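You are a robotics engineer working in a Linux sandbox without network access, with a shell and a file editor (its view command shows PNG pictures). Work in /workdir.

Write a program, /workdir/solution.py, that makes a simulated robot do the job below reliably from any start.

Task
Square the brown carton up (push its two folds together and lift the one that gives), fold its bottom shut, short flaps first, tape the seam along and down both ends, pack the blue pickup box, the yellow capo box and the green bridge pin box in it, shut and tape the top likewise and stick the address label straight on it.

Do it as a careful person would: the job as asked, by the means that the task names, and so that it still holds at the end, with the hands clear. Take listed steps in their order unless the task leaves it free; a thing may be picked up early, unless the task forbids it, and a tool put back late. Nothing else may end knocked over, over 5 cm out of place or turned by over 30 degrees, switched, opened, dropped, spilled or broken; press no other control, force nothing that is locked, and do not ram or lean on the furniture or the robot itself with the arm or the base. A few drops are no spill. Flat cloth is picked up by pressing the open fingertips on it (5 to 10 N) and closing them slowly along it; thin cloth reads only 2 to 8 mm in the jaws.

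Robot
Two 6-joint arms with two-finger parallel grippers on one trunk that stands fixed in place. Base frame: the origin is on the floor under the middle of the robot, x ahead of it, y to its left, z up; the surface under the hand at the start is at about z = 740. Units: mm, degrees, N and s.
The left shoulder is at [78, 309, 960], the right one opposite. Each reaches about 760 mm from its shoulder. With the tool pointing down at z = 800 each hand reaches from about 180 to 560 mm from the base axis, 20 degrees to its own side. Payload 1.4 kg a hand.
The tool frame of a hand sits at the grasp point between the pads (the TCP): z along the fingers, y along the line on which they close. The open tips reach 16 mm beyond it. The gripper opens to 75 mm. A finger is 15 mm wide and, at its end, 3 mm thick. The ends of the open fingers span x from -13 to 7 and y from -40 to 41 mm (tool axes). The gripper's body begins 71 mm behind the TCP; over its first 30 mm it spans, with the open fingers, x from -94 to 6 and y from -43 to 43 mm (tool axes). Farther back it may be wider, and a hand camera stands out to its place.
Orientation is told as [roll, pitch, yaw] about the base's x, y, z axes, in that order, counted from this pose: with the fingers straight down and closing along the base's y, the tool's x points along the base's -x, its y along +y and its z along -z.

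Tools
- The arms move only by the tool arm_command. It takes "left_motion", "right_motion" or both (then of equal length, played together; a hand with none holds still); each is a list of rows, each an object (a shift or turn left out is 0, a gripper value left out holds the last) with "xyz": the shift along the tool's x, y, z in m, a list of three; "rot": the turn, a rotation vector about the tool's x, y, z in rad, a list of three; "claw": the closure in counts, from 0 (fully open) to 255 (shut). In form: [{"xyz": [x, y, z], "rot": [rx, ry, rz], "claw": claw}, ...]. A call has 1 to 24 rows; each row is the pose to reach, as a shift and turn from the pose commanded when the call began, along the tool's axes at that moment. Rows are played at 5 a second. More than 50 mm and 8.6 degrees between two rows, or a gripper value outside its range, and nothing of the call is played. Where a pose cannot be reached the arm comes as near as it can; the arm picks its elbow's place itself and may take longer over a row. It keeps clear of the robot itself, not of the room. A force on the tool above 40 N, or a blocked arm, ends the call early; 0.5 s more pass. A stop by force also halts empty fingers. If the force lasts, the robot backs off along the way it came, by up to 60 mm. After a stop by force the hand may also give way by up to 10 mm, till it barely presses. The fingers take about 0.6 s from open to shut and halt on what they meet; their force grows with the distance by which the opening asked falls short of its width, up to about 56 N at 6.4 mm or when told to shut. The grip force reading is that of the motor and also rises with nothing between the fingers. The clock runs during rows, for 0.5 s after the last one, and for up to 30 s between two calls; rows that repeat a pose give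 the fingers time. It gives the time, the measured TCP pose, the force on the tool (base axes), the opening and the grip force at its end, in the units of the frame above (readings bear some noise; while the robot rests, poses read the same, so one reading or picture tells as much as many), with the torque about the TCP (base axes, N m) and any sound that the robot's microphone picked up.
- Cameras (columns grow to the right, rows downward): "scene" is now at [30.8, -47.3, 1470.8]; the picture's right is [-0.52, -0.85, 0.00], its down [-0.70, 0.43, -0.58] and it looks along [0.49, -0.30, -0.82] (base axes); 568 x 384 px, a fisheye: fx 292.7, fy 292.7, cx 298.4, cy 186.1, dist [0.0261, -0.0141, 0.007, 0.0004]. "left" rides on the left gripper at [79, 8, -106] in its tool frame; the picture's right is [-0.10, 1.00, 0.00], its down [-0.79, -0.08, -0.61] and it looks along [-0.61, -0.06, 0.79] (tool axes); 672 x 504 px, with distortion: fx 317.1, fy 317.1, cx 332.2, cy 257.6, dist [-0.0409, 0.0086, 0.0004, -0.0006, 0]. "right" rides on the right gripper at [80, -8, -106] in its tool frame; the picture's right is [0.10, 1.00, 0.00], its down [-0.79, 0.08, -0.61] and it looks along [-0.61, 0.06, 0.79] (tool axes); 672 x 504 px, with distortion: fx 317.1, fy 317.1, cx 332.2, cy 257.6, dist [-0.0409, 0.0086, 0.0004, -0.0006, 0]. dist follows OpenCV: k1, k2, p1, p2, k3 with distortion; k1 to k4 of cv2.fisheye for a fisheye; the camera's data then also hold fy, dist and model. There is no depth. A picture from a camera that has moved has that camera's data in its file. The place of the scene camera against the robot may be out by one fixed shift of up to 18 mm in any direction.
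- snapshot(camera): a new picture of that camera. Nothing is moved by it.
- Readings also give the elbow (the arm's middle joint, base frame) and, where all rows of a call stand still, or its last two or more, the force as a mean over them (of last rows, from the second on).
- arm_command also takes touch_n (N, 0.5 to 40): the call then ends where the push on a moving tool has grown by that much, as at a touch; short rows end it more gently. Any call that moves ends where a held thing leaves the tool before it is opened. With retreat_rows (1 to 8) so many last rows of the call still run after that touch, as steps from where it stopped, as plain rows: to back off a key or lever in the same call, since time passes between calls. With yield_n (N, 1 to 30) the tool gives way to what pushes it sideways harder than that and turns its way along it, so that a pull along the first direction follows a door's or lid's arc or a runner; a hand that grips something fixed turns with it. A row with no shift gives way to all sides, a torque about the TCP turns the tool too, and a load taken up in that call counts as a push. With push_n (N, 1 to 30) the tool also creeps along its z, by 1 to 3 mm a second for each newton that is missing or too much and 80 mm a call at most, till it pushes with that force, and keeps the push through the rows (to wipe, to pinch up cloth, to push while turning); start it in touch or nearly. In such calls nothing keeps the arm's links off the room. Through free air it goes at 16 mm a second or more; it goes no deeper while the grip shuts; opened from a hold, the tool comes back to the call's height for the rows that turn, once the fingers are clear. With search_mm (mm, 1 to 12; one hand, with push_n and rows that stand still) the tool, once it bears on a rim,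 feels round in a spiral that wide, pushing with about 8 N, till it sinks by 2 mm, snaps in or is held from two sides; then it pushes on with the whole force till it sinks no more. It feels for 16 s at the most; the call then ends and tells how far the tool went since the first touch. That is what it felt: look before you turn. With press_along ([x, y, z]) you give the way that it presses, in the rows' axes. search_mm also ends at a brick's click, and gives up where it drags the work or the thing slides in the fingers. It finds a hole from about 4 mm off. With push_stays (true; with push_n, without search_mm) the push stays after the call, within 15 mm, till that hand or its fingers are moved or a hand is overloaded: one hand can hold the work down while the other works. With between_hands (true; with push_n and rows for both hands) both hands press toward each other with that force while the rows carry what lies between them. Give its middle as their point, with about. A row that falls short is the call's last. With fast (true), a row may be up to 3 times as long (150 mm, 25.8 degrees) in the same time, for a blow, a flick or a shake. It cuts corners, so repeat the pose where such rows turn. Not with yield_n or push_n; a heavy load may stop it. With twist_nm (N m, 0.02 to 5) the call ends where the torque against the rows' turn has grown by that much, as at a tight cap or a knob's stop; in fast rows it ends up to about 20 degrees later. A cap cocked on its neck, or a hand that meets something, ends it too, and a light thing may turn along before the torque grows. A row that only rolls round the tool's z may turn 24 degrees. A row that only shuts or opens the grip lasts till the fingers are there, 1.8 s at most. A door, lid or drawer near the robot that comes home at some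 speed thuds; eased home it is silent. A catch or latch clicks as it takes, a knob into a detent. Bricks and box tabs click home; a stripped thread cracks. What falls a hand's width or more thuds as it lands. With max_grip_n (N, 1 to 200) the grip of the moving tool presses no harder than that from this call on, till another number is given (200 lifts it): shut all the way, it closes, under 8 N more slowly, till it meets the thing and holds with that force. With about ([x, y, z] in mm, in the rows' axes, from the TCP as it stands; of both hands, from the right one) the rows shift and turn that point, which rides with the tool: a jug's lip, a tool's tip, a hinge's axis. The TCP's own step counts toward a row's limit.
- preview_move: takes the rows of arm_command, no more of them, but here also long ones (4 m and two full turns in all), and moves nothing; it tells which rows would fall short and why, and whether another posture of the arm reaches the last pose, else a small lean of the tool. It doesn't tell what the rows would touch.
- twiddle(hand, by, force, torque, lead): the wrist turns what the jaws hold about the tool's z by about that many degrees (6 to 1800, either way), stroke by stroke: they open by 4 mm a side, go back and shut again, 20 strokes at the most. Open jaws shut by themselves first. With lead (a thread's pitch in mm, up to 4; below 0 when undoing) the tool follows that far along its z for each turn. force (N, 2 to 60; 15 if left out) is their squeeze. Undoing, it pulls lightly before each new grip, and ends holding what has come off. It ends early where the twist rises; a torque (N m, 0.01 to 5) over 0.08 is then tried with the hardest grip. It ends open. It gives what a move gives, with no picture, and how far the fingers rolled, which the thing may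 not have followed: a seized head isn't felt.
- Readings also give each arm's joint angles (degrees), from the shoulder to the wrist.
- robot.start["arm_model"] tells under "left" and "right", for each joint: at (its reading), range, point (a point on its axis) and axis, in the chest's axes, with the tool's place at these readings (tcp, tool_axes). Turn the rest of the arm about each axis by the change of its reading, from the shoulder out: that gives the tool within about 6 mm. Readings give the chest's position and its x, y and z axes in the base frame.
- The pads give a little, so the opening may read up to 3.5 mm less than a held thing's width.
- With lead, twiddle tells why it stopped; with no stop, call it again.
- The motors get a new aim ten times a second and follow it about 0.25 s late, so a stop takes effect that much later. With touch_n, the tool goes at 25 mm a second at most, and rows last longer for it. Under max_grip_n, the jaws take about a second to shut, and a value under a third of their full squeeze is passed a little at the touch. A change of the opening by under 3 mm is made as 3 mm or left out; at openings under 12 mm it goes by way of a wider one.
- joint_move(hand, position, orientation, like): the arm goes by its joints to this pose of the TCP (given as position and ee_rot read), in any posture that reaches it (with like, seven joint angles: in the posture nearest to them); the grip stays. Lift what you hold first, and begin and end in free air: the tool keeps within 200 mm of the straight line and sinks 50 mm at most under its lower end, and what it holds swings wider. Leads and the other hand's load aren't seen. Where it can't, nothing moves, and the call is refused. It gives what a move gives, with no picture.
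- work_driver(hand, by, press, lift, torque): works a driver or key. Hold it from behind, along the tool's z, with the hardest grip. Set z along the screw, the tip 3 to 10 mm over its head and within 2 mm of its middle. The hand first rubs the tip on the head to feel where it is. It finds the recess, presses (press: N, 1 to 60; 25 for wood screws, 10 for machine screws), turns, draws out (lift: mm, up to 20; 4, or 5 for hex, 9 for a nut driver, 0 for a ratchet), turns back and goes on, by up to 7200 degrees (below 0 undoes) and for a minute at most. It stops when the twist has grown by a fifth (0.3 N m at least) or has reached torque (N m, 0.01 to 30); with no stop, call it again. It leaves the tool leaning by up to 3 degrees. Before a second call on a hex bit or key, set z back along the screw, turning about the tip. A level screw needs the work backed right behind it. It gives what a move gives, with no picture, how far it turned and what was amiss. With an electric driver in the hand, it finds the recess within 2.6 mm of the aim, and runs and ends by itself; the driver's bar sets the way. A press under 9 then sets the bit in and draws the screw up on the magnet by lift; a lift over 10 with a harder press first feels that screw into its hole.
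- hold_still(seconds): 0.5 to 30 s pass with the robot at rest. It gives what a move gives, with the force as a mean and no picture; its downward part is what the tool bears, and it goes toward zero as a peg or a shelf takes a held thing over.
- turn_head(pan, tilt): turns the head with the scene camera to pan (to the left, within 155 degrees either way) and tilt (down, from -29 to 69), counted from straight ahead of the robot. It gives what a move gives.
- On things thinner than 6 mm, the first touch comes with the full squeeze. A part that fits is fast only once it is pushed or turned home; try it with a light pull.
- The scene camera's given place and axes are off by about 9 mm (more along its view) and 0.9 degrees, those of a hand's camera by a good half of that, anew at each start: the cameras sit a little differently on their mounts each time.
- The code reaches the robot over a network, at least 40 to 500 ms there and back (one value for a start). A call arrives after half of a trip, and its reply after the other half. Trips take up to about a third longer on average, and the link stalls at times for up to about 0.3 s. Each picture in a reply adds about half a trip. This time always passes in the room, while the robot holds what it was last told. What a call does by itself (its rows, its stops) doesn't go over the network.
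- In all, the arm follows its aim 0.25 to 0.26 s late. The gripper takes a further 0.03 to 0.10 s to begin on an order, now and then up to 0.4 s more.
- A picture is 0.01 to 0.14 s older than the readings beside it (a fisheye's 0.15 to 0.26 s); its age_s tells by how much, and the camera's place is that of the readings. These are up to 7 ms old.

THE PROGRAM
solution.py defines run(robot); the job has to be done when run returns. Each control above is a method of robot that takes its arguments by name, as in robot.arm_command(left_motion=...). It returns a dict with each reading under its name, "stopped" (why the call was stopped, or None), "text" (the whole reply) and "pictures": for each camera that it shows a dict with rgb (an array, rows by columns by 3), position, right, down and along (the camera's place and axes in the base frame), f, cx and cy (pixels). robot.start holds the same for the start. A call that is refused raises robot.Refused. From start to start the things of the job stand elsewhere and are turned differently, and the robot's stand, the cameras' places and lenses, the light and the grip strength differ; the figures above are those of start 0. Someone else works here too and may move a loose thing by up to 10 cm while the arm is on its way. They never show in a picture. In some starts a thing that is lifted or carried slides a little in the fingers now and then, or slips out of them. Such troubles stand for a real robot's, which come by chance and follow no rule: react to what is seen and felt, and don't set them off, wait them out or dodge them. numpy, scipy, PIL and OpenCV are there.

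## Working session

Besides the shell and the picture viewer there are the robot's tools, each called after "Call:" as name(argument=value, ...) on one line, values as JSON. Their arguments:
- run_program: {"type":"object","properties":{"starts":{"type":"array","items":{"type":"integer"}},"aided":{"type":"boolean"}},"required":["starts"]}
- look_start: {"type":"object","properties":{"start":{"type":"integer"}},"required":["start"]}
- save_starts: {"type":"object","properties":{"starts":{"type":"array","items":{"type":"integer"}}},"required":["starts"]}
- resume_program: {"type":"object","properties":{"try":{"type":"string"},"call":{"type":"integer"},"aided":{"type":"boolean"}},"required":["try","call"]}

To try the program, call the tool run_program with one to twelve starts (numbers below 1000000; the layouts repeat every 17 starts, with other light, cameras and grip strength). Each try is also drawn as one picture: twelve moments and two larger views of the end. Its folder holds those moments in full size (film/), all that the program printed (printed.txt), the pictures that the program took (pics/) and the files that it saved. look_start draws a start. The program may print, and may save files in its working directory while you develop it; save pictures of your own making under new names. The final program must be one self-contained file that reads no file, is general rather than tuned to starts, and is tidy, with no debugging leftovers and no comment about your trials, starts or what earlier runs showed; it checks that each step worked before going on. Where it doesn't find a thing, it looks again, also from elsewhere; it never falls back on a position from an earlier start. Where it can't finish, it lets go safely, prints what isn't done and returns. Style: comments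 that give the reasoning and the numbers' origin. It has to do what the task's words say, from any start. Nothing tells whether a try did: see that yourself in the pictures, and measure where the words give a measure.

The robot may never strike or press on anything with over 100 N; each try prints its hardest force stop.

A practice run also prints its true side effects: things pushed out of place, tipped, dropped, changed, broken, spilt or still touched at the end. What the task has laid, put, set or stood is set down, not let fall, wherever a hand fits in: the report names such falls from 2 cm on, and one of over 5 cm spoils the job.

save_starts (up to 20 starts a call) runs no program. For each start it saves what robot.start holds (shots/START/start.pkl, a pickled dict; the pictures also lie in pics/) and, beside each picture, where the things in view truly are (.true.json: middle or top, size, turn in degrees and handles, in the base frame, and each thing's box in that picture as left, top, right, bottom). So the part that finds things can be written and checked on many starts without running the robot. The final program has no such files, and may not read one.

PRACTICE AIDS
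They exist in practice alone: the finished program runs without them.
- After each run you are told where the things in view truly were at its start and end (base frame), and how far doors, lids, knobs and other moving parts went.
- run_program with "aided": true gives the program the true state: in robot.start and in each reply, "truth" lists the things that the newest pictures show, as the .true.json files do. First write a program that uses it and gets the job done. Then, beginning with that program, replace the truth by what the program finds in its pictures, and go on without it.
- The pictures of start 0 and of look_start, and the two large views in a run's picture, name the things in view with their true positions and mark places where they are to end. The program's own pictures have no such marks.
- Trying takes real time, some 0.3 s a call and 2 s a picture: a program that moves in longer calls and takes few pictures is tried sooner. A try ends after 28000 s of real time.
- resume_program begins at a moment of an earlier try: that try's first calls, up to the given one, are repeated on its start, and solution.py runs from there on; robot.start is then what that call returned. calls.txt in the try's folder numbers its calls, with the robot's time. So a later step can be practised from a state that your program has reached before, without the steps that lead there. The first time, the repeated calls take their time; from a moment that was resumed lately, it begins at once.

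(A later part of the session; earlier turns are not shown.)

View /workdir/tmp/slips.png

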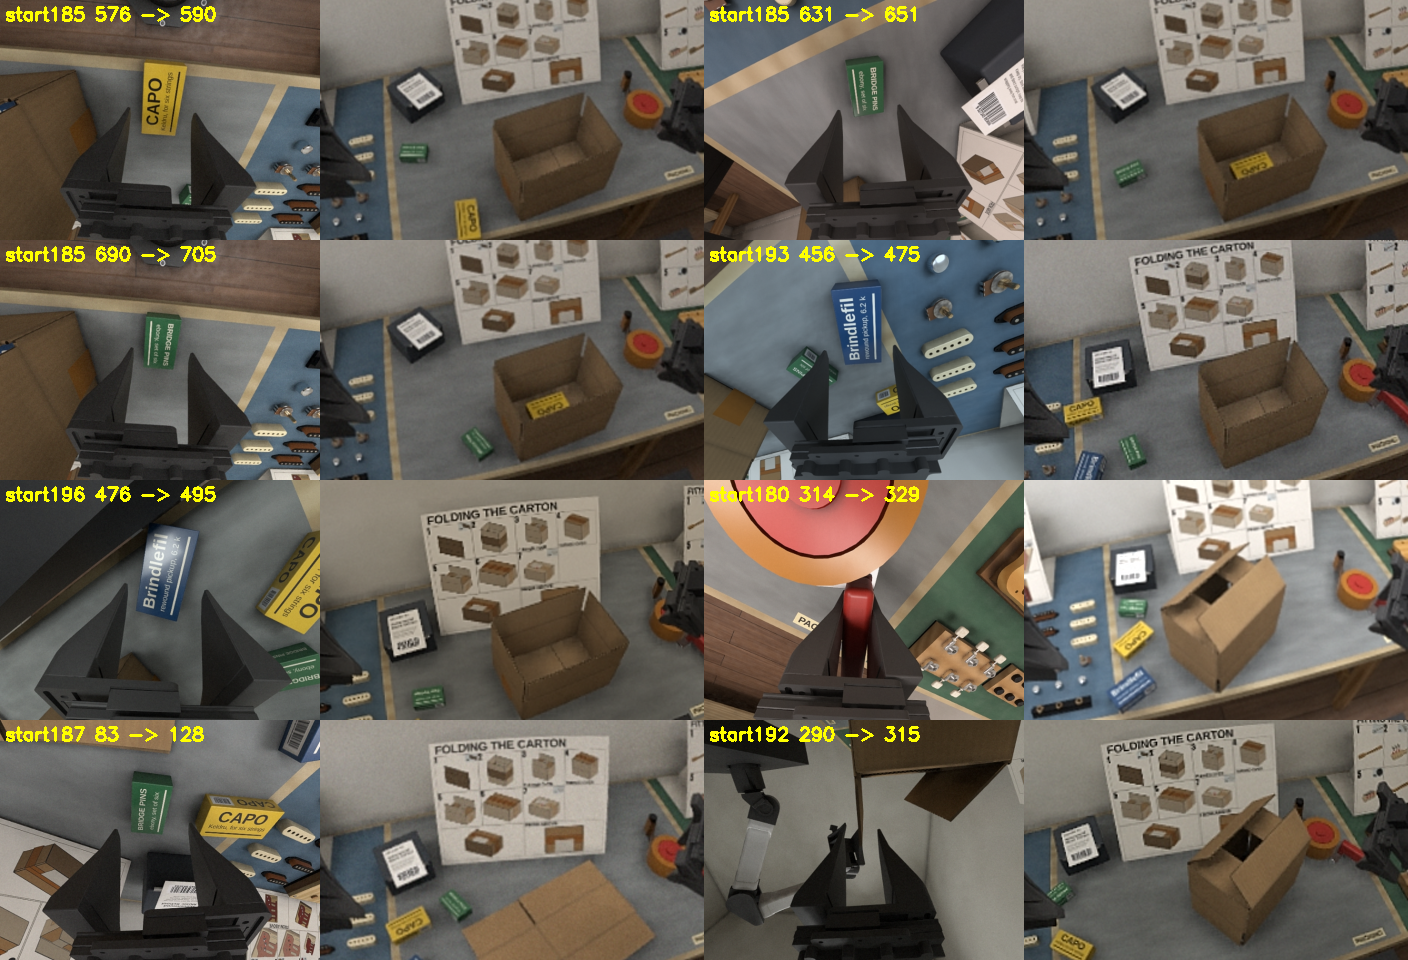

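Call:
run_program(starts=[194,204,205,207,208,210,212,213], aided=false)

```text
start 194: the program ran to its end; ended at 1982 s after 1062 calls; force stops 0; side effects: none; picture: runs/123_start194/film.png
truly, at the start (base frame, mm): brown carton middle [533.0, -175.0, 742.0], turned -90.0 degrees; blue pickup box middle [392.0, 131.0, 758.0], turned -91.0 degrees; brown carton inside top [488.0, -175.0, 818.0], turned -90.0 degrees; yellow capo box middle [533.0, 129.0, 754.0], turned 176.0 degrees; green bridge pin box middle [631.0, 43.0, 753.0], turned 80.0 degrees; address label middle [728.0, 50.0, 815.0], turned -90.0 degrees; knurled brass nut middle [406.0, 250.0, 756.0], turned -90.0 degrees; chrome dome knob middle [460.0, 240.0, 749.0], turned -90.0 degrees; knurled brass nut middle [406.0, 300.0, 756.0], turned -90.0 degrees; brown carton left bottom flap middle [448.0, -140.0, 748.0], turned to 0.0 degrees (shut 90.0, open 0.0); brown carton front bottom flap middle [444.0, -175.0, 742.0], turned to 0.0 degrees (shut 90.0, open 0.0); nut rail middle [406.0, 300.0, 747.0], turned -90.0 degrees; new potentiometer middle [513.0, 231.0, 758.0], turned -90.0 degrees; chrome dome knob middle [460.0, 300.0, 749.0], turned -90.0 degrees; brown carton back bottom flap middle [444.0, -325.0, 751.0], turned to 0.0 degrees (shut 90.0, open 0.0); knurled brass nut middle [406.0, 350.0, 756.0], turned -90.0 degrees
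truly, at the end (base frame, mm): brown carton middle [537.0, -125.0, 792.0], turned -50.0 degrees; address label middle [484.0, -177.0, 845.0], turned -139.0 degrees; brown carton back top flap middle [453.0, -204.0, 843.0], turned to 90.1 degrees (shut 90.0, open 0.0); brown carton back wall middle [424.0, -228.0, 792.0], turned to 92.5 degrees (shut 90.0, open 0.0); brown carton right top flap middle [527.0, -234.0, 839.0], turned to 89.9 degrees (shut 90.0, open 0.0); brown carton left top flap middle [434.0, -119.0, 837.0], turned to 93.0 degrees (shut 90.0, open 0.0); knurled brass nut middle [406.0, 250.0, 756.0], turned -90.0 degrees; brown carton front top flap middle [508.0, -149.0, 843.0], turned to 90.2 degrees (shut 90.0, open 0.0); brown carton back bottom flap middle [453.0, -204.0, 742.0], turned to 90.0 degrees (shut 90.0, open 0.0); brown carton right wall middle [553.0, -262.0, 792.0], turned to 87.5 degrees (shut 90.0, open 0.0); knurled brass nut middle [406.0, 300.0, 756.0], turned -90.0 degrees; brown carton left wall middle [408.0, -91.0, 792.0], turned to 87.5 degrees (shut 90.0, open 0.0); chrome dome knob middle [460.0, 240.0, 749.0], turned -90.0 degrees; nut rail middle [406.0, 300.0, 747.0], turned -90.0 degrees; knurled brass nut middle [406.0, 350.0, 756.0], turned -90.0 degrees; chrome dome knob middle [460.0, 300.0, 749.0], turned -90.0 degrees
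truly, parts that move: brown carton left bottom flap turns from 90 (shut) to 0 (open) degrees: 0 at the start, 0 to 164.2 on the way, 89.7 at the end; brown carton front bottom flap turns from 90 (shut) to 0 (open) degrees: 0 at the start, -2.5 to 90.3 on the way, 89.9 at the end; brown carton back bottom flap turns from 90 (shut) to 0 (open) degrees: 0 at the start, -13.3 to 90.2 on the way, 90 at the end; brown carton left wall turns from 90 (shut) to 0 (open) degrees: 2 at the start, 2 to 135 on the way, 87.5 at the end; brown carton left top flap turns from 90 (shut) to 0 (open) degrees: 0 at the start, -1.4 to 164.2 on the way, 93 at the end; brown carton right bottom flap turns from 90 (shut) to 0 (open) degrees: -0 at the start, -0 to 164.8 on the way, 89.7 at the end; brown carton front top flap turns from 90 (shut) to 0 (open) degrees: 0 at the start, -10.7 to 90.3 on the way, 90.2 at the end; brown carton back wall turns from 90 (shut) to 0 (open) degrees: 178 at the start, 45 to 178 on the way, 92.5 at the end
stopped in row 14 (right hand): the held thing left the tool; the commanded pose is now the measured one; letting go and looking again
The carton is packed, taped and labelled.

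start 204: the program ran to its end; ended at 1662 s after 727 calls; force stops 0; side effects: none; picture: runs/123_start204/film.png
truly, at the start (base frame, mm): brown carton middle [316.0, -141.0, 742.0], turned -73.0 degrees; blue pickup box middle [301.0, 97.0, 758.0], turned 33.0 degrees; brown carton inside top [274.0, -154.0, 818.0], turned -73.0 degrees; yellow capo box middle [437.0, 114.0, 754.0], turned 108.0 degrees; green bridge pin box middle [465.0, 1.0, 753.0], turned -165.0 degrees; address label middle [571.0, 99.0, 815.0], turned -75.0 degrees; brown carton left wall middle [306.0, -107.0, 748.0], turned to 2.0 degrees (shut 90.0, open 0.0); brown carton front top flap middle [401.0, -114.0, 742.0], turned to 0.0 degrees (shut 90.0, open 0.0); brown carton back wall middle [361.0, -284.0, 751.0], turned to 178.0 degrees (shut 90.0, open 0.0); brown carton left top flap middle [387.0, -82.0, 748.0], turned to 0.0 degrees (shut 90.0, open 0.0); brown carton back top flap middle [446.0, -257.0, 751.0], turned to 0.0 degrees (shut 90.0, open 0.0); brown carton front bottom flap middle [232.0, -167.0, 742.0], turned to 0.0 degrees (shut 90.0, open 0.0); brown carton left bottom flap middle [225.0, -132.0, 748.0], turned to 0.0 degrees (shut 90.0, open 0.0); chrome dome knob middle [310.0, 240.0, 749.0], turned -90.0 degrees; new potentiometer middle [363.0, 231.0, 758.0], turned -90.0 degrees; knurled brass nut middle [256.0, 250.0, 756.0], turned -90.0 degrees
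truly, at the end (base frame, mm): brown carton middle [490.0, -234.0, 793.0], turned -81.0 degrees; blue pickup box middle [367.0, -256.0, 765.0], turned 99.0 degrees; yellow capo box middle [504.0, 97.0, 754.0], turned 120.0 degrees; green bridge pin box middle [248.0, 12.0, 753.0], turned -29.0 degrees; address label middle [571.0, 99.0, 815.0], turned -75.0 degrees; brown carton back top flap middle [340.0, -265.0, 881.0], turned to 0.4 degrees (shut 90.0, open 0.0); brown carton right top flap middle [433.0, -360.0, 878.0], turned to -0.0 degrees (shut 90.0, open 0.0); brown carton back wall middle [340.0, -265.0, 792.0], turned to 92.6 degrees (shut 90.0, open 0.0); brown carton front top flap middle [492.0, -233.0, 882.0], turned to -2.5 degrees (shut 90.0, open 0.0); brown carton right wall middle [433.0, -360.0, 793.0], turned to 87.4 degrees (shut 90.0, open 0.0); brown carton left top flap middle [397.0, -139.0, 878.0], turned to 0.0 degrees (shut 90.0, open 0.0); brown carton right bottom flap middle [426.0, -322.0, 746.0], turned to 89.7 degrees (shut 90.0, open 0.0); knurled brass nut middle [256.0, 250.0, 756.0], turned -90.0 degrees; chrome dome knob middle [310.0, 240.0, 749.0], turned -90.0 degrees; brown carton left wall middle [397.0, -139.0, 793.0], turned to 87.4 degrees (shut 90.0, open 0.0); new potentiometer middle [363.0, 231.0, 758.0], turned -90.0 degrees
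truly, parts that move: brown carton left wall turns from 90 (shut) to 0 (open) degrees: 2 at the start, 2 to 135 on the way, 87.4 at the end; brown carton front top flap turns from 90 (shut) to 0 (open) degrees: 0 at the start, -9.7 to 1.3 on the way, -2.5 at the end; brown carton back wall turns from 90 (shut) to 0 (open) degrees: 178 at the start, 45 to 178 on the way, 92.6 at the end; brown carton left top flap turns from 90 (shut) to 0 (open) degrees: 0 at the start, 0 to 0 on the way, 0 at the end; brown carton back top flap turns from 90 (shut) to 0 (open) degrees: 0 at the start, -0.1 to 3.2 on the way, 0.4 at the end; brown carton front bottom flap turns from 90 (shut) to 0 (open) degrees: 0 at the start, -2 to 90.4 on the way, 90 at the end; brown carton left bottom flap turns from 90 (shut) to 0 (open) degrees: 0 at the start, 0 to 165.8 on the way, 89.7 at the end; brown carton back bottom flap turns from 90 (shut) to 0 (open) degrees: 0 at the start, -13.7 to 90.3 on the way, 89.9 at the end
the yellow capo box is not where it was; letting go and looking again
no way to move the yellow capo box; letting go and looking again
no way to move the yellow capo box; letting go and looking again
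no way to move the yellow capo box; letting go and looking again
no way to move the yellow capo box; letting go and looking again
no way to move the yellow capo box; letting go and looking again
no way to move the yellow capo box; letting go and looking again
The robot could not pack the yellow capo box. Not done: pack the yellow capo box; pack the green bridge pin box; shut and tape the top; stick the label on.

start 205: the program ran to its end; ended at 2007 s after 924 calls; force stops 0; side effects: none; picture: runs/123_start205/film.png
truly, at the start (base frame, mm): blue pickup box middle [223.0, 50.0, 758.0], turned -92.0 degrees; brown carton inside top [325.0, -210.0, 818.0], turned -93.0 degrees; yellow capo box middle [308.0, 50.0, 754.0], turned -89.0 degrees; green bridge pin box middle [411.0, 80.0, 753.0], turned -6.0 degrees; address label middle [528.0, 50.0, 815.0], turned -90.0 degrees; new potentiometer middle [313.0, 367.0, 758.0], turned -90.0 degrees; chrome dome knob middle [260.0, 360.0, 749.0], turned -90.0 degrees; brown carton front bottom flap middle [281.0, -207.0, 742.0], turned to 0.0 degrees (shut 90.0, open 0.0); knurled brass nut middle [206.0, 350.0, 756.0], turned -90.0 degrees; brown carton back bottom flap middle [272.0, -357.0, 751.0], turned to 0.0 degrees (shut 90.0, open 0.0); brown carton left bottom flap middle [287.0, -172.0, 748.0], turned to 0.0 degrees (shut 90.0, open 0.0); bare single coil middle [372.0, 345.0, 749.0], turned -90.0 degrees; new potentiometer middle [313.0, 299.0, 758.0], turned -90.0 degrees; chrome dome knob middle [260.0, 300.0, 749.0], turned -90.0 degrees; brown carton back wall middle [361.0, -362.0, 751.0], turned to 178.0 degrees (shut 90.0, open 0.0); brown carton left wall middle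 [372.0, -177.0, 748.0], turned to 2.0 degrees (shut 90.0, open 0.0)
truly, at the end (base frame, mm): brown carton middle [472.0, -176.0, 792.0], turned -55.0 degrees; address label middle [413.0, -222.0, 845.0], turned -144.0 degrees; brown carton back top flap middle [381.0, -247.0, 843.0], turned to 90.1 degrees (shut 90.0, open 0.0); brown carton back wall middle [349.0, -269.0, 792.0], turned to 92.6 degrees (shut 90.0, open 0.0); brown carton right top flap middle [451.0, -284.0, 837.0], turned to 92.8 degrees (shut 90.0, open 0.0); brown carton left top flap middle [370.0, -161.0, 837.0], turned to 92.8 degrees (shut 90.0, open 0.0); brown carton front top flap middle [440.0, -197.0, 843.0], turned to 90.1 degrees (shut 90.0, open 0.0); brown carton right wall middle [474.0, -314.0, 792.0], turned to 87.4 degrees (shut 90.0, open 0.0); brown carton back bottom flap middle [381.0, -247.0, 742.0], turned to 90.0 degrees (shut 90.0, open 0.0); brown carton left wall middle [347.0, -130.0, 792.0], turned to 87.4 degrees (shut 90.0, open 0.0); new potentiometer middle [313.0, 231.0, 758.0], turned -90.0 degrees; chrome dome knob middle [260.0, 240.0, 749.0], turned -90.0 degrees; red tape gun middle [355.0, -561.0, 769.0], turned 3.0 degrees; knurled brass nut middle [206.0, 250.0, 756.0], turned -90.0 degrees; cream coil cover middle [372.0, 230.0, 749.0], turned -90.0 degrees; chrome dome knob middle [260.0, 300.0, 749.0], turned -90.0 degrees
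truly, parts that move: brown carton front bottom flap turns from 90 (shut) to 0 (open) degrees: 0 at the start, -1.8 to 90.4 on the way, 89.9 at the end; brown carton back bottom flap turns from 90 (shut) to 0 (open) degrees: 0 at the start, -13.7 to 90.3 on the way, 90 at the end; brown carton left bottom flap turns from 90 (shut) to 0 (open) degrees: 0 at the start, 0 to 165.1 on the way, 89.7 at the end; brown carton back wall turns from 90 (shut) to 0 (open) degrees: 178 at the start, 45 to 178 on the way, 92.6 at the end; brown carton left wall turns from 90 (shut) to 0 (open) degrees: 2 at the start, 2 to 135 on the way, 87.4 at the end; brown carton left top flap turns from 90 (shut) to 0 (open) degrees: 0 at the start, 0 to 166.2 on the way, 92.8 at the end; brown carton front top flap turns from 90 (shut) to 0 (open) degrees: 0 at the start, -10.4 to 90.3 on the way, 90.1 at the end; brown carton back top flap turns from 90 (shut) to 0 (open) degrees: 0 at the start, 0 to 90.4 on the way, 90.1 at the end
The carton is packed, taped and labelled.

start 207: the program ran to its end; ended at 1584 s after 948 calls; force stops 0; side effects: none; picture: runs/123_start207/film.png
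truly, at the start (base frame, mm): brown carton middle [345.0, -100.0, 742.0], turned -76.0 degrees; blue pickup box middle [238.0, 213.0, 758.0], turned -95.0 degrees; brown carton inside top [302.0, -110.0, 818.0], turned -76.0 degrees; yellow capo box middle [369.0, 104.0, 754.0], turned -88.0 degrees; green bridge pin box middle [474.0, 131.0, 753.0], turned 139.0 degrees; address label middle [580.0, 146.0, 815.0], turned -96.0 degrees; knurled brass nut middle [206.0, 450.0, 756.0], turned -90.0 degrees; chrome dome knob middle [260.0, 460.0, 749.0], turned -90.0 degrees; new potentiometer middle [313.0, 467.0, 758.0], turned -90.0 degrees; knurled brass nut middle [206.0, 400.0, 756.0], turned -90.0 degrees; chrome dome knob middle [260.0, 400.0, 749.0], turned -90.0 degrees; brown carton left bottom flap middle [254.0, -86.0, 748.0], turned to 0.0 degrees (shut 90.0, open 0.0); new potentiometer middle [313.0, 399.0, 758.0], turned -90.0 degrees; nut rail middle [206.0, 400.0, 747.0], turned -90.0 degrees; brown carton front bottom flap middle [259.0, -121.0, 742.0], turned to 0.0 degrees (shut 90.0, open 0.0); brown carton left wall middle [337.0, -65.0, 748.0], turned to 2.0 degrees (shut 90.0, open 0.0)
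truly, at the end (base frame, mm): brown carton middle [475.0, -171.0, 792.0], turned -55.0 degrees; address label middle [416.0, -220.0, 845.0], turned -145.0 degrees; brown carton back top flap middle [384.0, -242.0, 843.0], turned to 90.1 degrees (shut 90.0, open 0.0); brown carton back wall middle [353.0, -264.0, 792.0], turned to 92.6 degrees (shut 90.0, open 0.0); brown carton right top flap middle [455.0, -279.0, 839.0], turned to 89.9 degrees (shut 90.0, open 0.0); red tape gun middle [344.0, -465.0, 769.0], turned 5.0 degrees; brown carton left top flap middle [373.0, -156.0, 838.0], turned to 91.5 degrees (shut 90.0, open 0.0); brown carton front top flap middle [444.0, -193.0, 843.0], turned to 90.2 degrees (shut 90.0, open 0.0); brown carton right wall middle [478.0, -309.0, 792.0], turned to 87.4 degrees (shut 90.0, open 0.0); brown carton back bottom flap middle [384.0, -242.0, 742.0], turned to 90.0 degrees (shut 90.0, open 0.0); brown carton left wall middle [350.0, -126.0, 792.0], turned to 87.4 degrees (shut 90.0, open 0.0); new potentiometer middle [313.0, 331.0, 758.0], turned -90.0 degrees; chrome dome knob middle [260.0, 340.0, 749.0], turned -90.0 degrees; treble side tuner middle [305.0, -650.0, 766.0], turned -90.0 degrees; bass side tuner middle [231.0, -650.0, 766.0], turned -90.0 degrees; cream coil cover middle [372.0, 330.0, 749.0], turned -90.0 degrees
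truly, parts that move: brown carton left bottom flap turns from 90 (shut) to 0 (open) degrees: 0 at the start, 0 to 167.4 on the way, 89.7 at the end; brown carton front bottom flap turns from 90 (shut) to 0 (open) degrees: 0 at the start, -3.8 to 90.3 on the way, 89.9 at the end; brown carton left wall turns from 90 (shut) to 0 (open) degrees: 2 at the start, 2 to 135 on the way, 87.4 at the end; brown carton left top flap turns from 90 (shut) to 0 (open) degrees: 0 at the start, 0 to 166.4 on the way, 91.5 at the end; brown carton front top flap turns from 90 (shut) to 0 (open) degrees: 0 at the start, -8.7 to 90.3 on the way, 90.2 at the end; brown carton back bottom flap turns from 90 (shut) to 0 (open) degrees: 0 at the start, -12.3 to 90.3 on the way, 90 at the end; brown carton back wall turns from 90 (shut) to 0 (open) degrees: 178 at the start, 45 to 178 on the way, 92.6 at the end; brown carton right bottom flap turns from 90 (shut) to 0 (open) degrees: -0 at the start, -0 to 165.7 on the way, 89.7 at the end
The carton is packed, taped and labelled.

start 208: the program ran to its end; ended at 1710 s after 941 calls; force stops 0; side effects: none; picture: runs/123_start208/film.png
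truly, at the start (base frame, mm): brown carton middle [376.0, -22.0, 742.0], turned -88.0 degrees; blue pickup box middle [379.0, 268.0, 758.0], turned -40.0 degrees; brown carton inside top [332.0, -23.0, 818.0], turned -88.0 degrees; yellow capo box middle [353.0, 153.0, 754.0], turned -171.0 degrees; green bridge pin box middle [542.0, 133.0, 753.0], turned -126.0 degrees; address label middle [647.0, 233.0, 815.0], turned -104.0 degrees; brown carton left bottom flap middle [291.0, 11.0, 748.0], turned to 0.0 degrees (shut 90.0, open 0.0); brown carton front bottom flap middle [288.0, -24.0, 742.0], turned to 0.0 degrees (shut 90.0, open 0.0); brown carton left wall middle [375.0, 13.0, 748.0], turned to 2.0 degrees (shut 90.0, open 0.0); brown carton back bottom flap middle [292.0, -174.0, 751.0], turned to 0.0 degrees (shut 90.0, open 0.0); chrome dome knob middle [360.0, 390.0, 749.0], turned -90.0 degrees; knurled brass nut middle [306.0, 400.0, 756.0], turned -90.0 degrees; new potentiometer middle [413.0, 381.0, 758.0], turned -90.0 degrees; brown carton back wall middle [381.0, -172.0, 751.0], turned to 178.0 degrees (shut 90.0, open 0.0); cream coil cover middle [472.0, 380.0, 749.0], turned -90.0 degrees; brown carton left top flap middle [460.0, 16.0, 748.0], turned to 0.0 degrees (shut 90.0, open 0.0)
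truly, at the end (base frame, mm): brown carton middle [494.0, -159.0, 792.0], turned -54.0 degrees; address label middle [433.0, -209.0, 845.0], turned -144.0 degrees; brown carton back top flap middle [405.0, -232.0, 843.0], turned to 90.1 degrees (shut 90.0, open 0.0); brown carton back wall middle [374.0, -254.0, 792.0], turned to 92.6 degrees (shut 90.0, open 0.0); brown carton right top flap middle [476.0, -267.0, 839.0], turned to 90.0 degrees (shut 90.0, open 0.0); brown carton left top flap middle [392.0, -146.0, 837.0], turned to 92.5 degrees (shut 90.0, open 0.0); brown carton front top flap middle [463.0, -182.0, 843.0], turned to 90.2 degrees (shut 90.0, open 0.0); brown carton right wall middle [499.0, -298.0, 792.0], turned to 87.4 degrees (shut 90.0, open 0.0); brown carton back bottom flap middle [405.0, -232.0, 742.0], turned to 90.0 degrees (shut 90.0, open 0.0); brown carton left wall middle [368.0, -116.0, 792.0], turned to 87.4 degrees (shut 90.0, open 0.0); bass side tuner middle [331.0, -600.0, 766.0], turned -90.0 degrees; treble side tuner middle [405.0, -600.0, 766.0], turned -90.0 degrees; bass side tuner middle [332.0, -655.0, 766.0], turned -90.0 degrees; treble side tuner middle [405.0, -655.0, 766.0], turned -90.0 degrees; red tape gun middle [571.0, -438.0, 769.0], turned -11.0 degrees; knurled brass nut middle [306.0, 400.0, 756.0], turned -90.0 degrees
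truly, parts that move: brown carton left bottom flap turns from 90 (shut) to 0 (open) degrees: 0 at the start, 0 to 163.4 on the way, 89.7 at the end; brown carton front bottom flap turns from 90 (shut) to 0 (open) degrees: 0 at the start, -2.6 to 90.3 on the way, 89.9 at the end; brown carton left wall turns from 90 (shut) to 0 (open) degrees: 2 at the start, 2 to 135 on the way, 87.4 at the end; brown carton back bottom flap turns from 90 (shut) to 0 (open) degrees: 0 at the start, -14.9 to 90.3 on the way, 90 at the end; brown carton back wall turns from 90 (shut) to 0 (open) degrees: 178 at the start, 45 to 178 on the way, 92.6 at the end; brown carton left top flap turns from 90 (shut) to 0 (open) degrees: 0 at the start, 0 to 166.3 on the way, 92.5 at the end; brown carton front top flap turns from 90 (shut) to 0 (open) degrees: 0 at the start, -11.5 to 90.4 on the way, 90.2 at the end; brown carton back top flap turns from 90 (shut) to 0 (open) degrees: 0 at the start, -0.1 to 90.4 on the way, 90.1 at the end
the blue pickup box is not where it was; letting go and looking again
The carton is packed, taped and labelled.

start 210: the program ran to its end; ended at 1670 s after 907 calls; force stops 0; side effects: none; picture: runs/123_start210/film.png
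truly, at the start (base frame, mm): brown carton middle [501.0, -103.0, 742.0], turned -91.0 degrees; blue pickup box middle [381.0, 182.0, 758.0], turned 156.0 degrees; brown carton inside top [457.0, -102.0, 818.0], turned -91.0 degrees; yellow capo box middle [551.0, 184.0, 754.0], turned -86.0 degrees; green bridge pin box middle [416.0, 75.0, 753.0], turned -168.0 degrees; address label middle [628.0, 100.0, 815.0], turned -90.0 degrees; brown carton front bottom flap middle [412.0, -101.0, 742.0], turned to 0.0 degrees (shut 90.0, open 0.0); brown carton left bottom flap middle [417.0, -66.0, 748.0], turned to 0.0 degrees (shut 90.0, open 0.0); chrome dome knob middle [360.0, 290.0, 749.0], turned -90.0 degrees; new potentiometer middle [413.0, 281.0, 758.0], turned -90.0 degrees; knurled brass nut middle [306.0, 300.0, 756.0], turned -90.0 degrees; brown carton back bottom flap middle [410.0, -251.0, 751.0], turned to 0.0 degrees (shut 90.0, open 0.0); cream coil cover middle [472.0, 280.0, 749.0], turned -90.0 degrees; knurled brass nut middle [306.0, 350.0, 756.0], turned -90.0 degrees; chrome dome knob middle [360.0, 350.0, 749.0], turned -90.0 degrees; new potentiometer middle [413.0, 349.0, 758.0], turned -90.0 degrees
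truly, at the end (base frame, mm): brown carton middle [484.0, -162.0, 792.0], turned -54.0 degrees; address label middle [419.0, -213.0, 845.0], turned -146.0 degrees; brown carton back top flap middle [394.0, -234.0, 843.0], turned to 90.2 degrees (shut 90.0, open 0.0); brown carton back wall middle [363.0, -256.0, 792.0], turned to 92.1 degrees (shut 90.0, open 0.0); brown carton right top flap middle [466.0, -269.0, 839.0], turned to 89.9 degrees (shut 90.0, open 0.0); brown carton left top flap middle [381.0, -148.0, 837.0], turned to 93.2 degrees (shut 90.0, open 0.0); brown carton front top flap middle [453.0, -184.0, 843.0], turned to 90.2 degrees (shut 90.0, open 0.0); brown carton right wall middle [489.0, -299.0, 792.0], turned to 87.9 degrees (shut 90.0, open 0.0); brown carton back bottom flap middle [394.0, -234.0, 742.0], turned to 90.0 degrees (shut 90.0, open 0.0); brown carton left wall middle [358.0, -118.0, 792.0], turned to 87.9 degrees (shut 90.0, open 0.0); knurled brass nut middle [306.0, 300.0, 756.0], turned -90.0 degrees; red tape gun middle [453.0, -507.0, 769.0], turned 2.0 degrees; chrome dome knob middle [360.0, 290.0, 749.0], turned -90.0 degrees; new potentiometer middle [413.0, 281.0, 758.0], turned -90.0 degrees; knurled brass nut middle [306.0, 350.0, 756.0], turned -90.0 degrees; nut rail middle [306.0, 350.0, 747.0], turned -90.0 degrees
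truly, parts that move: brown carton front bottom flap turns from 90 (shut) to 0 (open) degrees: 0 at the start, -2.7 to 90.3 on the way, 89.9 at the end; brown carton left bottom flap turns from 90 (shut) to 0 (open) degrees: 0 at the start, 0 to 166.7 on the way, 89.7 at the end; brown carton back bottom flap turns from 90 (shut) to 0 (open) degrees: 0 at the start, -14 to 90.3 on the way, 90 at the end; brown carton left wall turns from 90 (shut) to 0 (open) degrees: 2 at the start, 2 to 135 on the way, 87.9 at the end; brown carton left top flap turns from 90 (shut) to 0 (open) degrees: 0 at the start, 0 to 167 on the way, 93.2 at the end; brown carton front top flap turns from 90 (shut) to 0 (open) degrees: 0 at the start, -10.2 to 90.3 on the way, 90.2 at the end; brown carton back wall turns from 90 (shut) to 0 (open) degrees: 178 at the start, 45 to 178 on the way, 92.1 at the end; brown carton right bottom flap turns from 90 (shut) to 0 (open) degrees: -0 at the start, -0 to 162.9 on the way, 89.7 at the end
The carton is packed, taped and labelled.

start 212: the program ran to its end; ended at 1633 s after 902 calls; force stops 0; side effects: none; picture: runs/123_start212/film.png
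truly, at the start (base frame, mm): blue pickup box middle [277.0, -5.0, 758.0], turned -31.0 degrees; brown carton inside top [279.0, -251.0, 818.0], turned -78.0 degrees; yellow capo box middle [439.0, 60.0, 754.0], turned 36.0 degrees; green bridge pin box middle [404.0, -56.0, 753.0], turned -5.0 degrees; address label middle [569.0, 25.0, 815.0], turned -92.0 degrees; new potentiometer middle [313.0, 317.0, 758.0], turned -90.0 degrees; chrome dome knob middle [260.0, 310.0, 749.0], turned -90.0 degrees; brown carton back wall middle [353.0, -389.0, 751.0], turned to 178.0 degrees (shut 90.0, open 0.0); bare single coil middle [372.0, 295.0, 749.0], turned -90.0 degrees; brown carton back top flap middle [440.0, -371.0, 751.0], turned to 0.0 degrees (shut 90.0, open 0.0); brown carton left wall middle [316.0, -208.0, 748.0], turned to 2.0 degrees (shut 90.0, open 0.0); brown carton front top flap middle [410.0, -225.0, 742.0], turned to 0.0 degrees (shut 90.0, open 0.0); knurled brass nut middle [206.0, 300.0, 756.0], turned -90.0 degrees; brown carton left top flap middle [399.0, -191.0, 748.0], turned to 0.0 degrees (shut 90.0, open 0.0); new potentiometer middle [313.0, 249.0, 758.0], turned -90.0 degrees; chrome dome knob middle [260.0, 250.0, 749.0], turned -90.0 degrees
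truly, at the end (base frame, mm): brown carton middle [481.0, -185.0, 792.0], turned -62.0 degrees; address label middle [412.0, -224.0, 845.0], turned -153.0 degrees; brown carton back top flap middle [380.0, -241.0, 843.0], turned to 90.1 degrees (shut 90.0, open 0.0); brown carton right top flap middle [447.0, -288.0, 839.0], turned to 89.9 degrees (shut 90.0, open 0.0); brown carton back wall middle [347.0, -259.0, 792.0], turned to 91.3 degrees (shut 90.0, open 0.0); brown carton front top flap middle [447.0, -203.0, 843.0], turned to 90.2 degrees (shut 90.0, open 0.0); brown carton left top flap middle [380.0, -156.0, 836.0], turned to 94.0 degrees (shut 90.0, open 0.0); brown carton right wall middle [466.0, -321.0, 792.0], turned to 88.7 degrees (shut 90.0, open 0.0); new potentiometer middle [313.0, 181.0, 758.0], turned -90.0 degrees; chrome dome knob middle [260.0, 190.0, 749.0], turned -90.0 degrees; knurled brass nut middle [206.0, 200.0, 756.0], turned -90.0 degrees; cream coil cover middle [372.0, 180.0, 749.0], turned -90.0 degrees; chrome dome knob middle [260.0, 250.0, 749.0], turned -90.0 degrees; new potentiometer middle [313.0, 249.0, 758.0], turned -90.0 degrees; knurled brass nut middle [206.0, 250.0, 756.0], turned -90.0 degrees; brown carton left wall middle [362.0, -123.0, 792.0], turned to 88.7 degrees (shut 90.0, open 0.0)
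truly, parts that move: brown carton back wall turns from 90 (shut) to 0 (open) degrees: 178 at the start, 45 to 178 on the way, 91.3 at the end; brown carton back top flap turns from 90 (shut) to 0 (open) degrees: 0 at the start, 0 to 90.4 on the way, 90.1 at the end; brown carton left wall turns from 90 (shut) to 0 (open) degrees: 2 at the start, 2 to 135 on the way, 88.7 at the end; brown carton front top flap turns from 90 (shut) to 0 (open) degrees: 0 at the start, -10.6 to 90.3 on the way, 90.2 at the end; brown carton left top flap turns from 90 (shut) to 0 (open) degrees: 0 at the start, 0 to 166.7 on the way, 94 at the end; brown carton back bottom flap turns from 90 (shut) to 0 (open) degrees: 0 at the start, -13.7 to 90.2 on the way, 90 at the end; brown carton front bottom flap turns from 90 (shut) to 0 (open) degrees: 0 at the start, -3.3 to 90.5 on the way, 90 at the end; brown carton left bottom flap turns from 90 (shut) to 0 (open) degrees: 0 at the start, 0 to 165.9 on the way, 89.7 at the end
The carton is packed, taped and labelled.

start 213: the program ran to its end; ended at 2035 s after 1083 calls; force stops 0; side effects: none; picture: runs/123_start213/film.png
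truly, at the start (base frame, mm): blue pickup box middle [211.0, -10.0, 758.0], turned 137.0 degrees; brown carton inside top [254.0, -196.0, 818.0], turned -92.0 degrees; yellow capo box middle [297.0, 115.0, 754.0], turned -56.0 degrees; green bridge pin box middle [393.0, 60.0, 753.0], turned -94.0 degrees; address label middle [541.0, 80.0, 815.0], turned -86.0 degrees; new potentiometer middle [313.0, 367.0, 758.0], turned -90.0 degrees; chrome dome knob middle [260.0, 360.0, 749.0], turned -90.0 degrees; brown carton back wall middle [294.0, -347.0, 751.0], turned to 178.0 degrees (shut 90.0, open 0.0); knurled brass nut middle [206.0, 350.0, 756.0], turned -90.0 degrees; brown carton back top flap middle [383.0, -349.0, 751.0], turned to 0.0 degrees (shut 90.0, open 0.0); bare single coil middle [372.0, 345.0, 749.0], turned -90.0 degrees; new potentiometer middle [313.0, 299.0, 758.0], turned -90.0 degrees; chrome dome knob middle [260.0, 300.0, 749.0], turned -90.0 degrees; brown carton front top flap middle [388.0, -199.0, 742.0], turned to 0.0 degrees (shut 90.0, open 0.0); knurled brass nut middle [206.0, 300.0, 756.0], turned -90.0 degrees; brown carton left wall middle [300.0, -162.0, 748.0], turned to 2.0 degrees (shut 90.0, open 0.0)
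truly, at the end (base frame, mm): brown carton middle [459.0, -158.0, 792.0], turned -58.0 degrees; address label middle [396.0, -204.0, 845.0], turned -148.0 degrees; brown carton back top flap middle [365.0, -226.0, 843.0], turned to 90.1 degrees (shut 90.0, open 0.0); brown carton right top flap middle [434.0, -265.0, 839.0], turned to 89.9 degrees (shut 90.0, open 0.0); brown carton back wall middle [333.0, -246.0, 792.0], turned to 92.6 degrees (shut 90.0, open 0.0); brown carton front top flap middle [427.0, -179.0, 843.0], turned to 90.2 degrees (shut 90.0, open 0.0); brown carton left top flap middle [357.0, -139.0, 838.0], turned to 91.4 degrees (shut 90.0, open 0.0); brown carton right wall middle [456.0, -296.0, 792.0], turned to 87.4 degrees (shut 90.0, open 0.0); brown carton back bottom flap middle [365.0, -226.0, 742.0], turned to 90.0 degrees (shut 90.0, open 0.0); new potentiometer middle [313.0, 231.0, 758.0], turned -90.0 degrees; chrome dome knob middle [260.0, 240.0, 749.0], turned -90.0 degrees; cream coil cover middle [372.0, 230.0, 749.0], turned -90.0 degrees; knurled brass nut middle [206.0, 250.0, 756.0], turned -90.0 degrees; brown carton left wall middle [336.0, -108.0, 792.0], turned to 87.4 degrees (shut 90.0, open 0.0); cream coil cover middle [430.0, 230.0, 749.0], turned -90.0 degrees; new potentiometer middle [313.0, 299.0, 758.0], turned -90.0 degrees
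truly, parts that move: brown carton back wall turns from 90 (shut) to 0 (open) degrees: 178 at the start, 45 to 178 on the way, 92.6 at the end; brown carton back top flap turns from 90 (shut) to 0 (open) degrees: 0 at the start, -0.9 to 90.4 on the way, 90.1 at the end; brown carton front top flap turns from 90 (shut) to 0 (open) degrees: 0 at the start, -10 to 90.3 on the way, 90.2 at the end; brown carton left wall turns from 90 (shut) to 0 (open) degrees: 2 at the start, 2 to 135 on the way, 87.4 at the end; brown carton back bottom flap turns from 90 (shut) to 0 (open) degrees: 0 at the start, -14.9 to 90.3 on the way, 90 at the end; brown carton left top flap turns from 90 (shut) to 0 (open) degrees: 0 at the start, -1.4 to 166.3 on the way, 91.4 at the end; brown carton left bottom flap turns from 90 (shut) to 0 (open) degrees: 0 at the start, 0 to 166.6 on the way, 89.7 at the end; brown carton front bottom flap turns from 90 (shut) to 0 (open) degrees: 0 at the start, -1.6 to 90.3 on the way, 89.9 at the end
the left hand has no proper hold of the green bridge pin box; letting go and looking again
no way to tape the carton; letting go and looking again
no way to tape the carton; letting go and looking again
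The carton is packed, taped and labelled.
```

```bash
cd /workdir; export OMP_NUM_THREADS=1; ls runs/123_start204/pics/*.png | sed 's/.*\///' | sort -n | tail -130 | tr '\n' ' '; python3 tmp/slips.py tmp/slips.png 123_start204 123_start194 123_start213
```

```text
390_right.png 398_right.png 403_right.png 417_scene.png 418_left.png 419_right.png 421_right.png 423_scene.png 424_left.png 425_right.png 431_scene.png 432_left.png 433_right.png 443_scene.png 444_left.png 445_right.png 448_scene.png 449_left.png 450_right.png 462_scene.png 463_left.png 464_right.png 467_scene.png 468_left.png 482_scene.png 483_left.png 484_right.png 487_scene.png 488_right.png 496_scene.png 497_right.png 509_scene.png 510_right.png 513_scene.png 514_left.png 515_right.png 517_scene.png 518_right.png 525_scene.png 526_right.png 528_scene.png 529_left.png 530_right.png 532_scene.png 533_right.png 538_scene.png 539_right.png 541_scene.png 542_left.png 543_right.png 545_scene.png 546_right.png 551_scene.png 552_right.png 554_scene.png 555_left.png 556_right.png 558_scene.png 559_left.png 565_scene.png 566_left.png 567_right.png 569_left.png 572_right.png 579_scene.png 580_left.png 581_right.png 583_left.png 586_right.png 592_scene.png 593_left.png 594_right.png 606_scene.png 607_left.png 608_right.png 614_scene.png 615_left.png 616_right.png 618_left.png 621_right.png 625_scene.png 626_left.png 627_right.png 639_scene.png 640_left.png 641_right.png 646_scene.png 647_left.png 648_right.png 650_left.png 653_right.png 657_scene.png 658_left.png 659_right.png 669_scene.png 670_left.png 671_right.png 676_scene.png 677_left.png 678_right.png 680_left.png 683_right.png 687_scene.png 688_left.png 689_right.png 698_scene.png 699_left.png 700_right.png 706_scene.png 707_left.png 708_right.png 710_left.png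 713_right.png 717_scene.png 718_left.png 719_right.png 730_scene.png 731_left.png 732_right.png 737_scene.png 738_left.png 739_right.png 741_left.png 744_right.png 748_scene.png 749_left.png 750_right.png 762_scene.png 763_left.png 764_right.png 12
```

```bash
cd /workdir && sed -n 1,215p src/h_pack.py
```

```text
# ------------------------------------------------------ packing and labelling

# How far behind the seam each box is set down. The hand gets into the carton only near its middle, and
# the short flaps need 6 cm at each end to be bent over. So the blue box is then shoved to the near
# wall, and the green one goes on the yellow one.
LANES = {"blue pickup box": 4, "yellow capo box": 16, "green bridge pin box": 16}


def taking(box, pitch, roll, flip, along=0):
    """The pose at which a hand holds a box across its width, by its upper 13 mm, so far toward the camera's side."""
    return tip_at(box.at(-along * cosd(flip), z=box.half[2] - 13), box.R @ rot_z(flip) @ rpy(roll, pitch, 0))


def span(box, pitch, _roll, flip, _along=0):
    """The opening at which the jaws meet a box. Turned against it, they do so with their heels, which slope at 43 degrees."""
    heel = min(7.5 + 13 * np.tan(np.radians(np.clip(43 + pitch, 0, 80))), box.half[0])
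    return 2 * (box.half[1] + heel * abs(sind(flip))) / abs(cosd(flip))


def over(pose):
    """The place from which a hand comes down to a box: above it, and a little back along its fingers."""
    return pose.shifted(55 * unit(Z - pose.R[:, 2]))


def box_balls(box, tool):
    """Balls round a box, in the frame of the tool that holds it."""
    inner = np.array(list(itertools.product((-1, 0, 1), (-1, 1), (-1, 1)))) * (box.half - 8)
    return np.column_stack([(box.p + inner @ box.R.T - tool.p) @ tool.R, np.full(len(inner), 10)])


def shows_inside(views, carton, name):
    """Whether a box's colour shows on a patch of the carton's floor as large as half of its smallest side."""
    cells = np.stack(np.mgrid[-105:106:5, -25:-24, -70:71:5], -1).reshape(-1, 3) @ carton.R.T + carton.middle
    area = max(25 * (view.sees(cells, carton.blocks()) * view.paint(name.split()[0], view.pixels(cells))).sum() for view in views)
    DEV.note('inside', name, round(area))  #dev
    return area > np.prod(BOXES[name][1:]) / 2


class Packer(Taper):
    """The steps with the boxes and the label."""

    def taking_ease(self, arm, box, how, around):
        take = taking(box, *how)
        return ease(self.shape(arm, min(span(box, *how) + 14, OPEN)), [(take, around), (over(take), around)], -1)

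    def recheck_box(self, name, views):
        box = find_box(views, name, self.carton.blocks() + self.things([name]), self.boxes[name])
        if not box or np.linalg.norm(box.p - self.boxes[name].p) > 20 or abs(box.half - self.boxes[name].half).any():
            raise Trouble(f"the {name} is not where it was")
        self.boxes[name] = box
        DEV.watched(self, name)  #dev

    def pick(self, arm, name, how):
        """Comes down to a box, grips it and lifts it."""
        width = span(self.boxes[name], *how) + 14
        self.approach(lambda: {arm: over(taking(self.boxes[name], *how))}, {arm: width}, functools.partial(self.recheck_box, name))
        box = self.boxes[name]
        take = taking(box, *how)
        self.body.move({arm: take}, speed=60)
        self.seize(arm, name, 2 * box.half[1] - 6, span(box, *how) + 4, max_grip_n=30)
        arm.load, self.carried = box_balls(box, take), (name, self.boxes.pop(name), take)
        self.body.move({arm: over(take)}, speed=80)

    def put(self, arm, pose, up):
        """Sets down the box in a hand that is at pose + up, and goes back there."""
        body, (name, box, take) = self.body, self.carried
        body.move({arm: pose.shifted(up * 14 / up[2])}, speed=70)
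        DEV.note('above', arm.pose.p - arm.goal.p)  #dev
        if arm.pose.apart(arm.goal)[0] > 14:
            body.move({arm: pose.shifted(up)}, speed=70)
            raise Trouble(f"something is in the way of the {name}")
        body.settle(arm, within=2)
        body.move({arm: pose.shifted(-2 * Z)}, speed=25)
        DEV.note('down', arm.pose.p - arm.goal.p)  #dev
        turned, arm.load = pose.R @ take.R.T, None
        self.boxes[name] = Block(pose.p + turned @ (box.p - take.p), rot_z(yaw_of(turned @ box.R)), 2 * box.half)
        body.grip({arm: max(2 * box.half[1], arm.width + 3) + 7}, max_grip_n=200)
        body.move({arm: pose.shifted(up)}, speed=80)

    def draw_box_in(self, name):
        shift = self.draw_in(name, lambda: self.boxes[name], functools.partial(self.recheck_box, name))
        self.boxes[name].p += shift

    def relay(self, name, zone=()):
        """Moves a box to where the right hand can take it from straight above; or else just out of a zone."""
        box, around = self.boxes[name], self.around(without=[name])
        others = Obstacles([*self.things([name]), *self.carton.blocks(), *zone])

        def spots():
            grid = itertools.product(range(int(max(self.front + 55, 240)), 520, 20), range(-130, int(self.border) - 55, 20), range(0, 180, 30))
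            for x, y, yaw in sorted(grid, key=lambda place: np.hypot(place[0] - 330, place[1])):
                spot = Block([x, y, TABLE + box.half[2]], rot_z(yaw), 2 * box.half)
                if others.gaps(spot.skin())[1:].min() > 18:
                    handy = max(self.taking_ease(self.right, spot, (8, 0, flip, 12), around) for flip in (0, 180))
                    if handy > 0.6 or zone:
                        yield np.hypot(x - 330, y) / 300 + (1 - handy) / 4, spot

        grasps, options = [], []
        # A hand that is rolled by more than 16 degrees misses the upper edge of the flattest box.
        for arm, pitch, roll, flip, twist in itertools.product(self.body.arms, range(-60, 61, 10), (0, 8, -8, 16, -16), (0, 180), (0, 14, -14, 26, -26)):
            how = (pitch, roll, flip + twist)
            found = self.taking_ease(arm, box, how, around) if span(box, *how) < OPEN - 8 else -1
            if found > -0.5:
                failed = self.failed_grasps.count((name, arm.name, pitch // 20, flip))
                grasps.append((1 - found + abs(pitch) / 100 + abs(roll) / 25 + abs(twist) / 35 + 0.4 * failed, arm, how))
        DEV.note('grasps', [(round(g[0], 2), g[1].name, g[2]) for g in sorted(grasps, key=lambda g: g[0])[:2]])  #dev
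        if min((grasp[0] for grasp in grasps), default=np.inf) > 1.3:      # none is both square to the box and well in reach
            with contextlib.suppress(Unreachable):
                return self.draw_box_in(name)
        places = list(itertools.islice(spots(), 40))
        for cost, arm, how in sorted(grasps, key=lambda grasp: grasp[0])[:30]:
            shape = self.shape(arm, span(box, *how) + 7)
            for (far, spot), turned in itertools.product(places, (0, 180)):
                put = taking(spot, how[0], 0, how[2] + turned)
                options.append((cost + far, shape, [(put.shifted(up * Z), around) for up in (0, 55)], (arm, how, put)))
        arm, how, put = best_of(options, "move the " + name)
        DEV.note('dry', arm.name, how, put.p)  #dev
        self.failed_grasps.append((name, arm.name, how[0] // 20, 180 * (how[2] > 90)))      # until it has come off
        self.pick(arm, name, how)
        self.failed_grasps = []
        self.travel({arm: put.shifted(55 * Z)})
        self.put(arm, put, 55 * Z)

    def contents(self, without=None):
        """The boxes in the carton."""
        carton = self.carton
        return {name: Block(carton.middle + carton.R @ box.p, carton.R @ box.R, 2 * box.half)
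                for name, box in self.packed.items() if name != without}

    def behind_seam(self, box):
        """How far the middle of a box, and its farthest corner, lie behind the seam."""
        depths = (box.skin() - self.carton.middle) @ np.cross(self.carton.way, Z)
        return depths.mean(), depths.max()

    def over_carton(self):
        """The right hand's pose for looking into the carton, with the camera toward its right end."""
        return tip_at(self.carton.middle + 150 * Z, leaning(np.cross(self.carton.way, Z), 3, -self.carton.way))

    def look_inside(self, name, near, tumbled=False):
        """Finds a box in the carton, and counts it as packed if it is there."""
        self.travel({self.right: self.over_carton()}, {self.right: 0}, exact=False)
        views = self.glance(self.right)
        self.recheck_carton(views, False)
        carton = self.carton
        box = find_box(views, name, [*carton.blocks(), *self.contents(name).values()], near, near.p[2] - near.half[2],
                       (carton.middle[:2] - LONG / 2, carton.middle[:2] + LONG / 2), tumbled)
        self.packed.pop(name, None)
        if not box or not carton.holds(box.p):      # close under a wall, too little of it shows for a fit
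            box = near if shows_inside(views, carton, name) else None
        if box:
            self.packed[name] = Block((box.p - carton.middle) @ carton.R, carton.R.T @ box.R, 2 * box.half)
            self.boxes.pop(name, None)
        DEV.watched(self, name)  #dev

    def floor_under(self, name, lane, width):
        """The height of what a box comes to lie on in the carton, so far behind the seam."""
        floor = self.carton.middle[2] - FACE + 2 * CARD
        for other in self.contents(name).values():
            middle, back = self.behind_seam(other)
            if abs(middle - lane) < back - middle + width / 2 - 6:
                floor = max(floor, other.p[2] + abs(other.R[2]) @ other.half)
        return floor

    def berth(self, name, box, how, lean, sense, aside):
        """The hand's pose with a box in its place; and the way up from there.

        The hand is nearly as long and as wide as the carton. Leaning a little toward the robot, it keeps
        its wrist off the far flap.
        """
        way, lane = self.carton.way, LANES[name] + aside
        far, tilt, floor = np.cross(way, Z), turn(-lean * way), self.floor_under(name, lane, 2 * box.half[1])
        edge = self.carton.middle * [1, 1, 0] + (lane - box.half[1]) * far + floor * Z
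        tilted = Block(edge + tilt @ (box.half[1] * far + box.half[2] * Z), tilt @ axes(Z, sense * way), 2 * box.half)
        return taking(tilted, *how), (TABLE + TALL + FLAP + 25 - floor) * Z + (1.4 * lean - lane) * far

    def pack(self, name, choosy):
        """Sets a box down in the carton, lengthwise and midway between its ends; or first fetches it."""
        arm, box = self.right, self.boxes.get(name)
        if not box or self.carton.holds(box.p):
            return self.look_for_fallen(name)
        shape, around, options = self.shape(arm, 2 * box.half[1] + 7), self.around(without=[name]), []
        inside = Obstacles([*self.carton.blocks(), *self.contents().values()])
        for pitch, flip, along in itertools.product((8, 0), (0, 180), (0, 3, -3)):
            how = (pitch, 0, flip, 2 * pitch - 4 + along)
            found = self.taking_ease(arm, box, how, around)
            for lean, sense, aside in itertools.product((3, 7, 11), (1, -1), (0, 4)) if found > (0.2 if choosy else -0.5) else ():
                put, up = self.berth(name, box, how, lean, sense, aside)
                options.append((lean / 100 + abs(along) / 50 + aside / 50 + (1 - found) / 2, shape,
                                [(put.shifted(t * up), inside) for t in (0, 1, 0.3, 0.6)], (how, lean, sense, aside)))
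        if not options:
            return self.relay(name)
        way = best_of(options, "pack the " + name, -0.25 if choosy else -1.2)
        self.pick(arm, name, way[0])
        self.approach(lambda: {arm: Pose.shifted(*self.berth(name, box, *way))}, None)
        self.put(arm, *self.berth(name, box, *way))
        self.look_inside(name, self.boxes[name])

    def look_for_fallen(self, name):
        """For a box that is not on the table: if it has slipped from the hand over the carton, it is in there."""
        way, (_, width, height) = self.carton.way, BOXES[name]
        lane = self.carton.middle * [1, 1, 0] + LANES[name] * np.cross(way, Z)
        self.look_inside(name, Block(lane + (self.floor_under(name, LANES[name], width) + height / 2) * Z, axes(Z, way), BOXES[name]), True)
        if name not in self.packed:
            raise Trouble(f"the {name} is not to be seen")

    def shove(self, name):
        """Pushes a box in the carton against its near wall, and 4 mm on, for the arm's give."""
        body, arm, way = self.body, self.right, self.carton.way
        self.look_inside(name, self.contents()[name])
        if name not in self.packed:
            return
        box, far = self.contents()[name], np.cross(way, Z)
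        middle, back = self.behind_seam(box)
```

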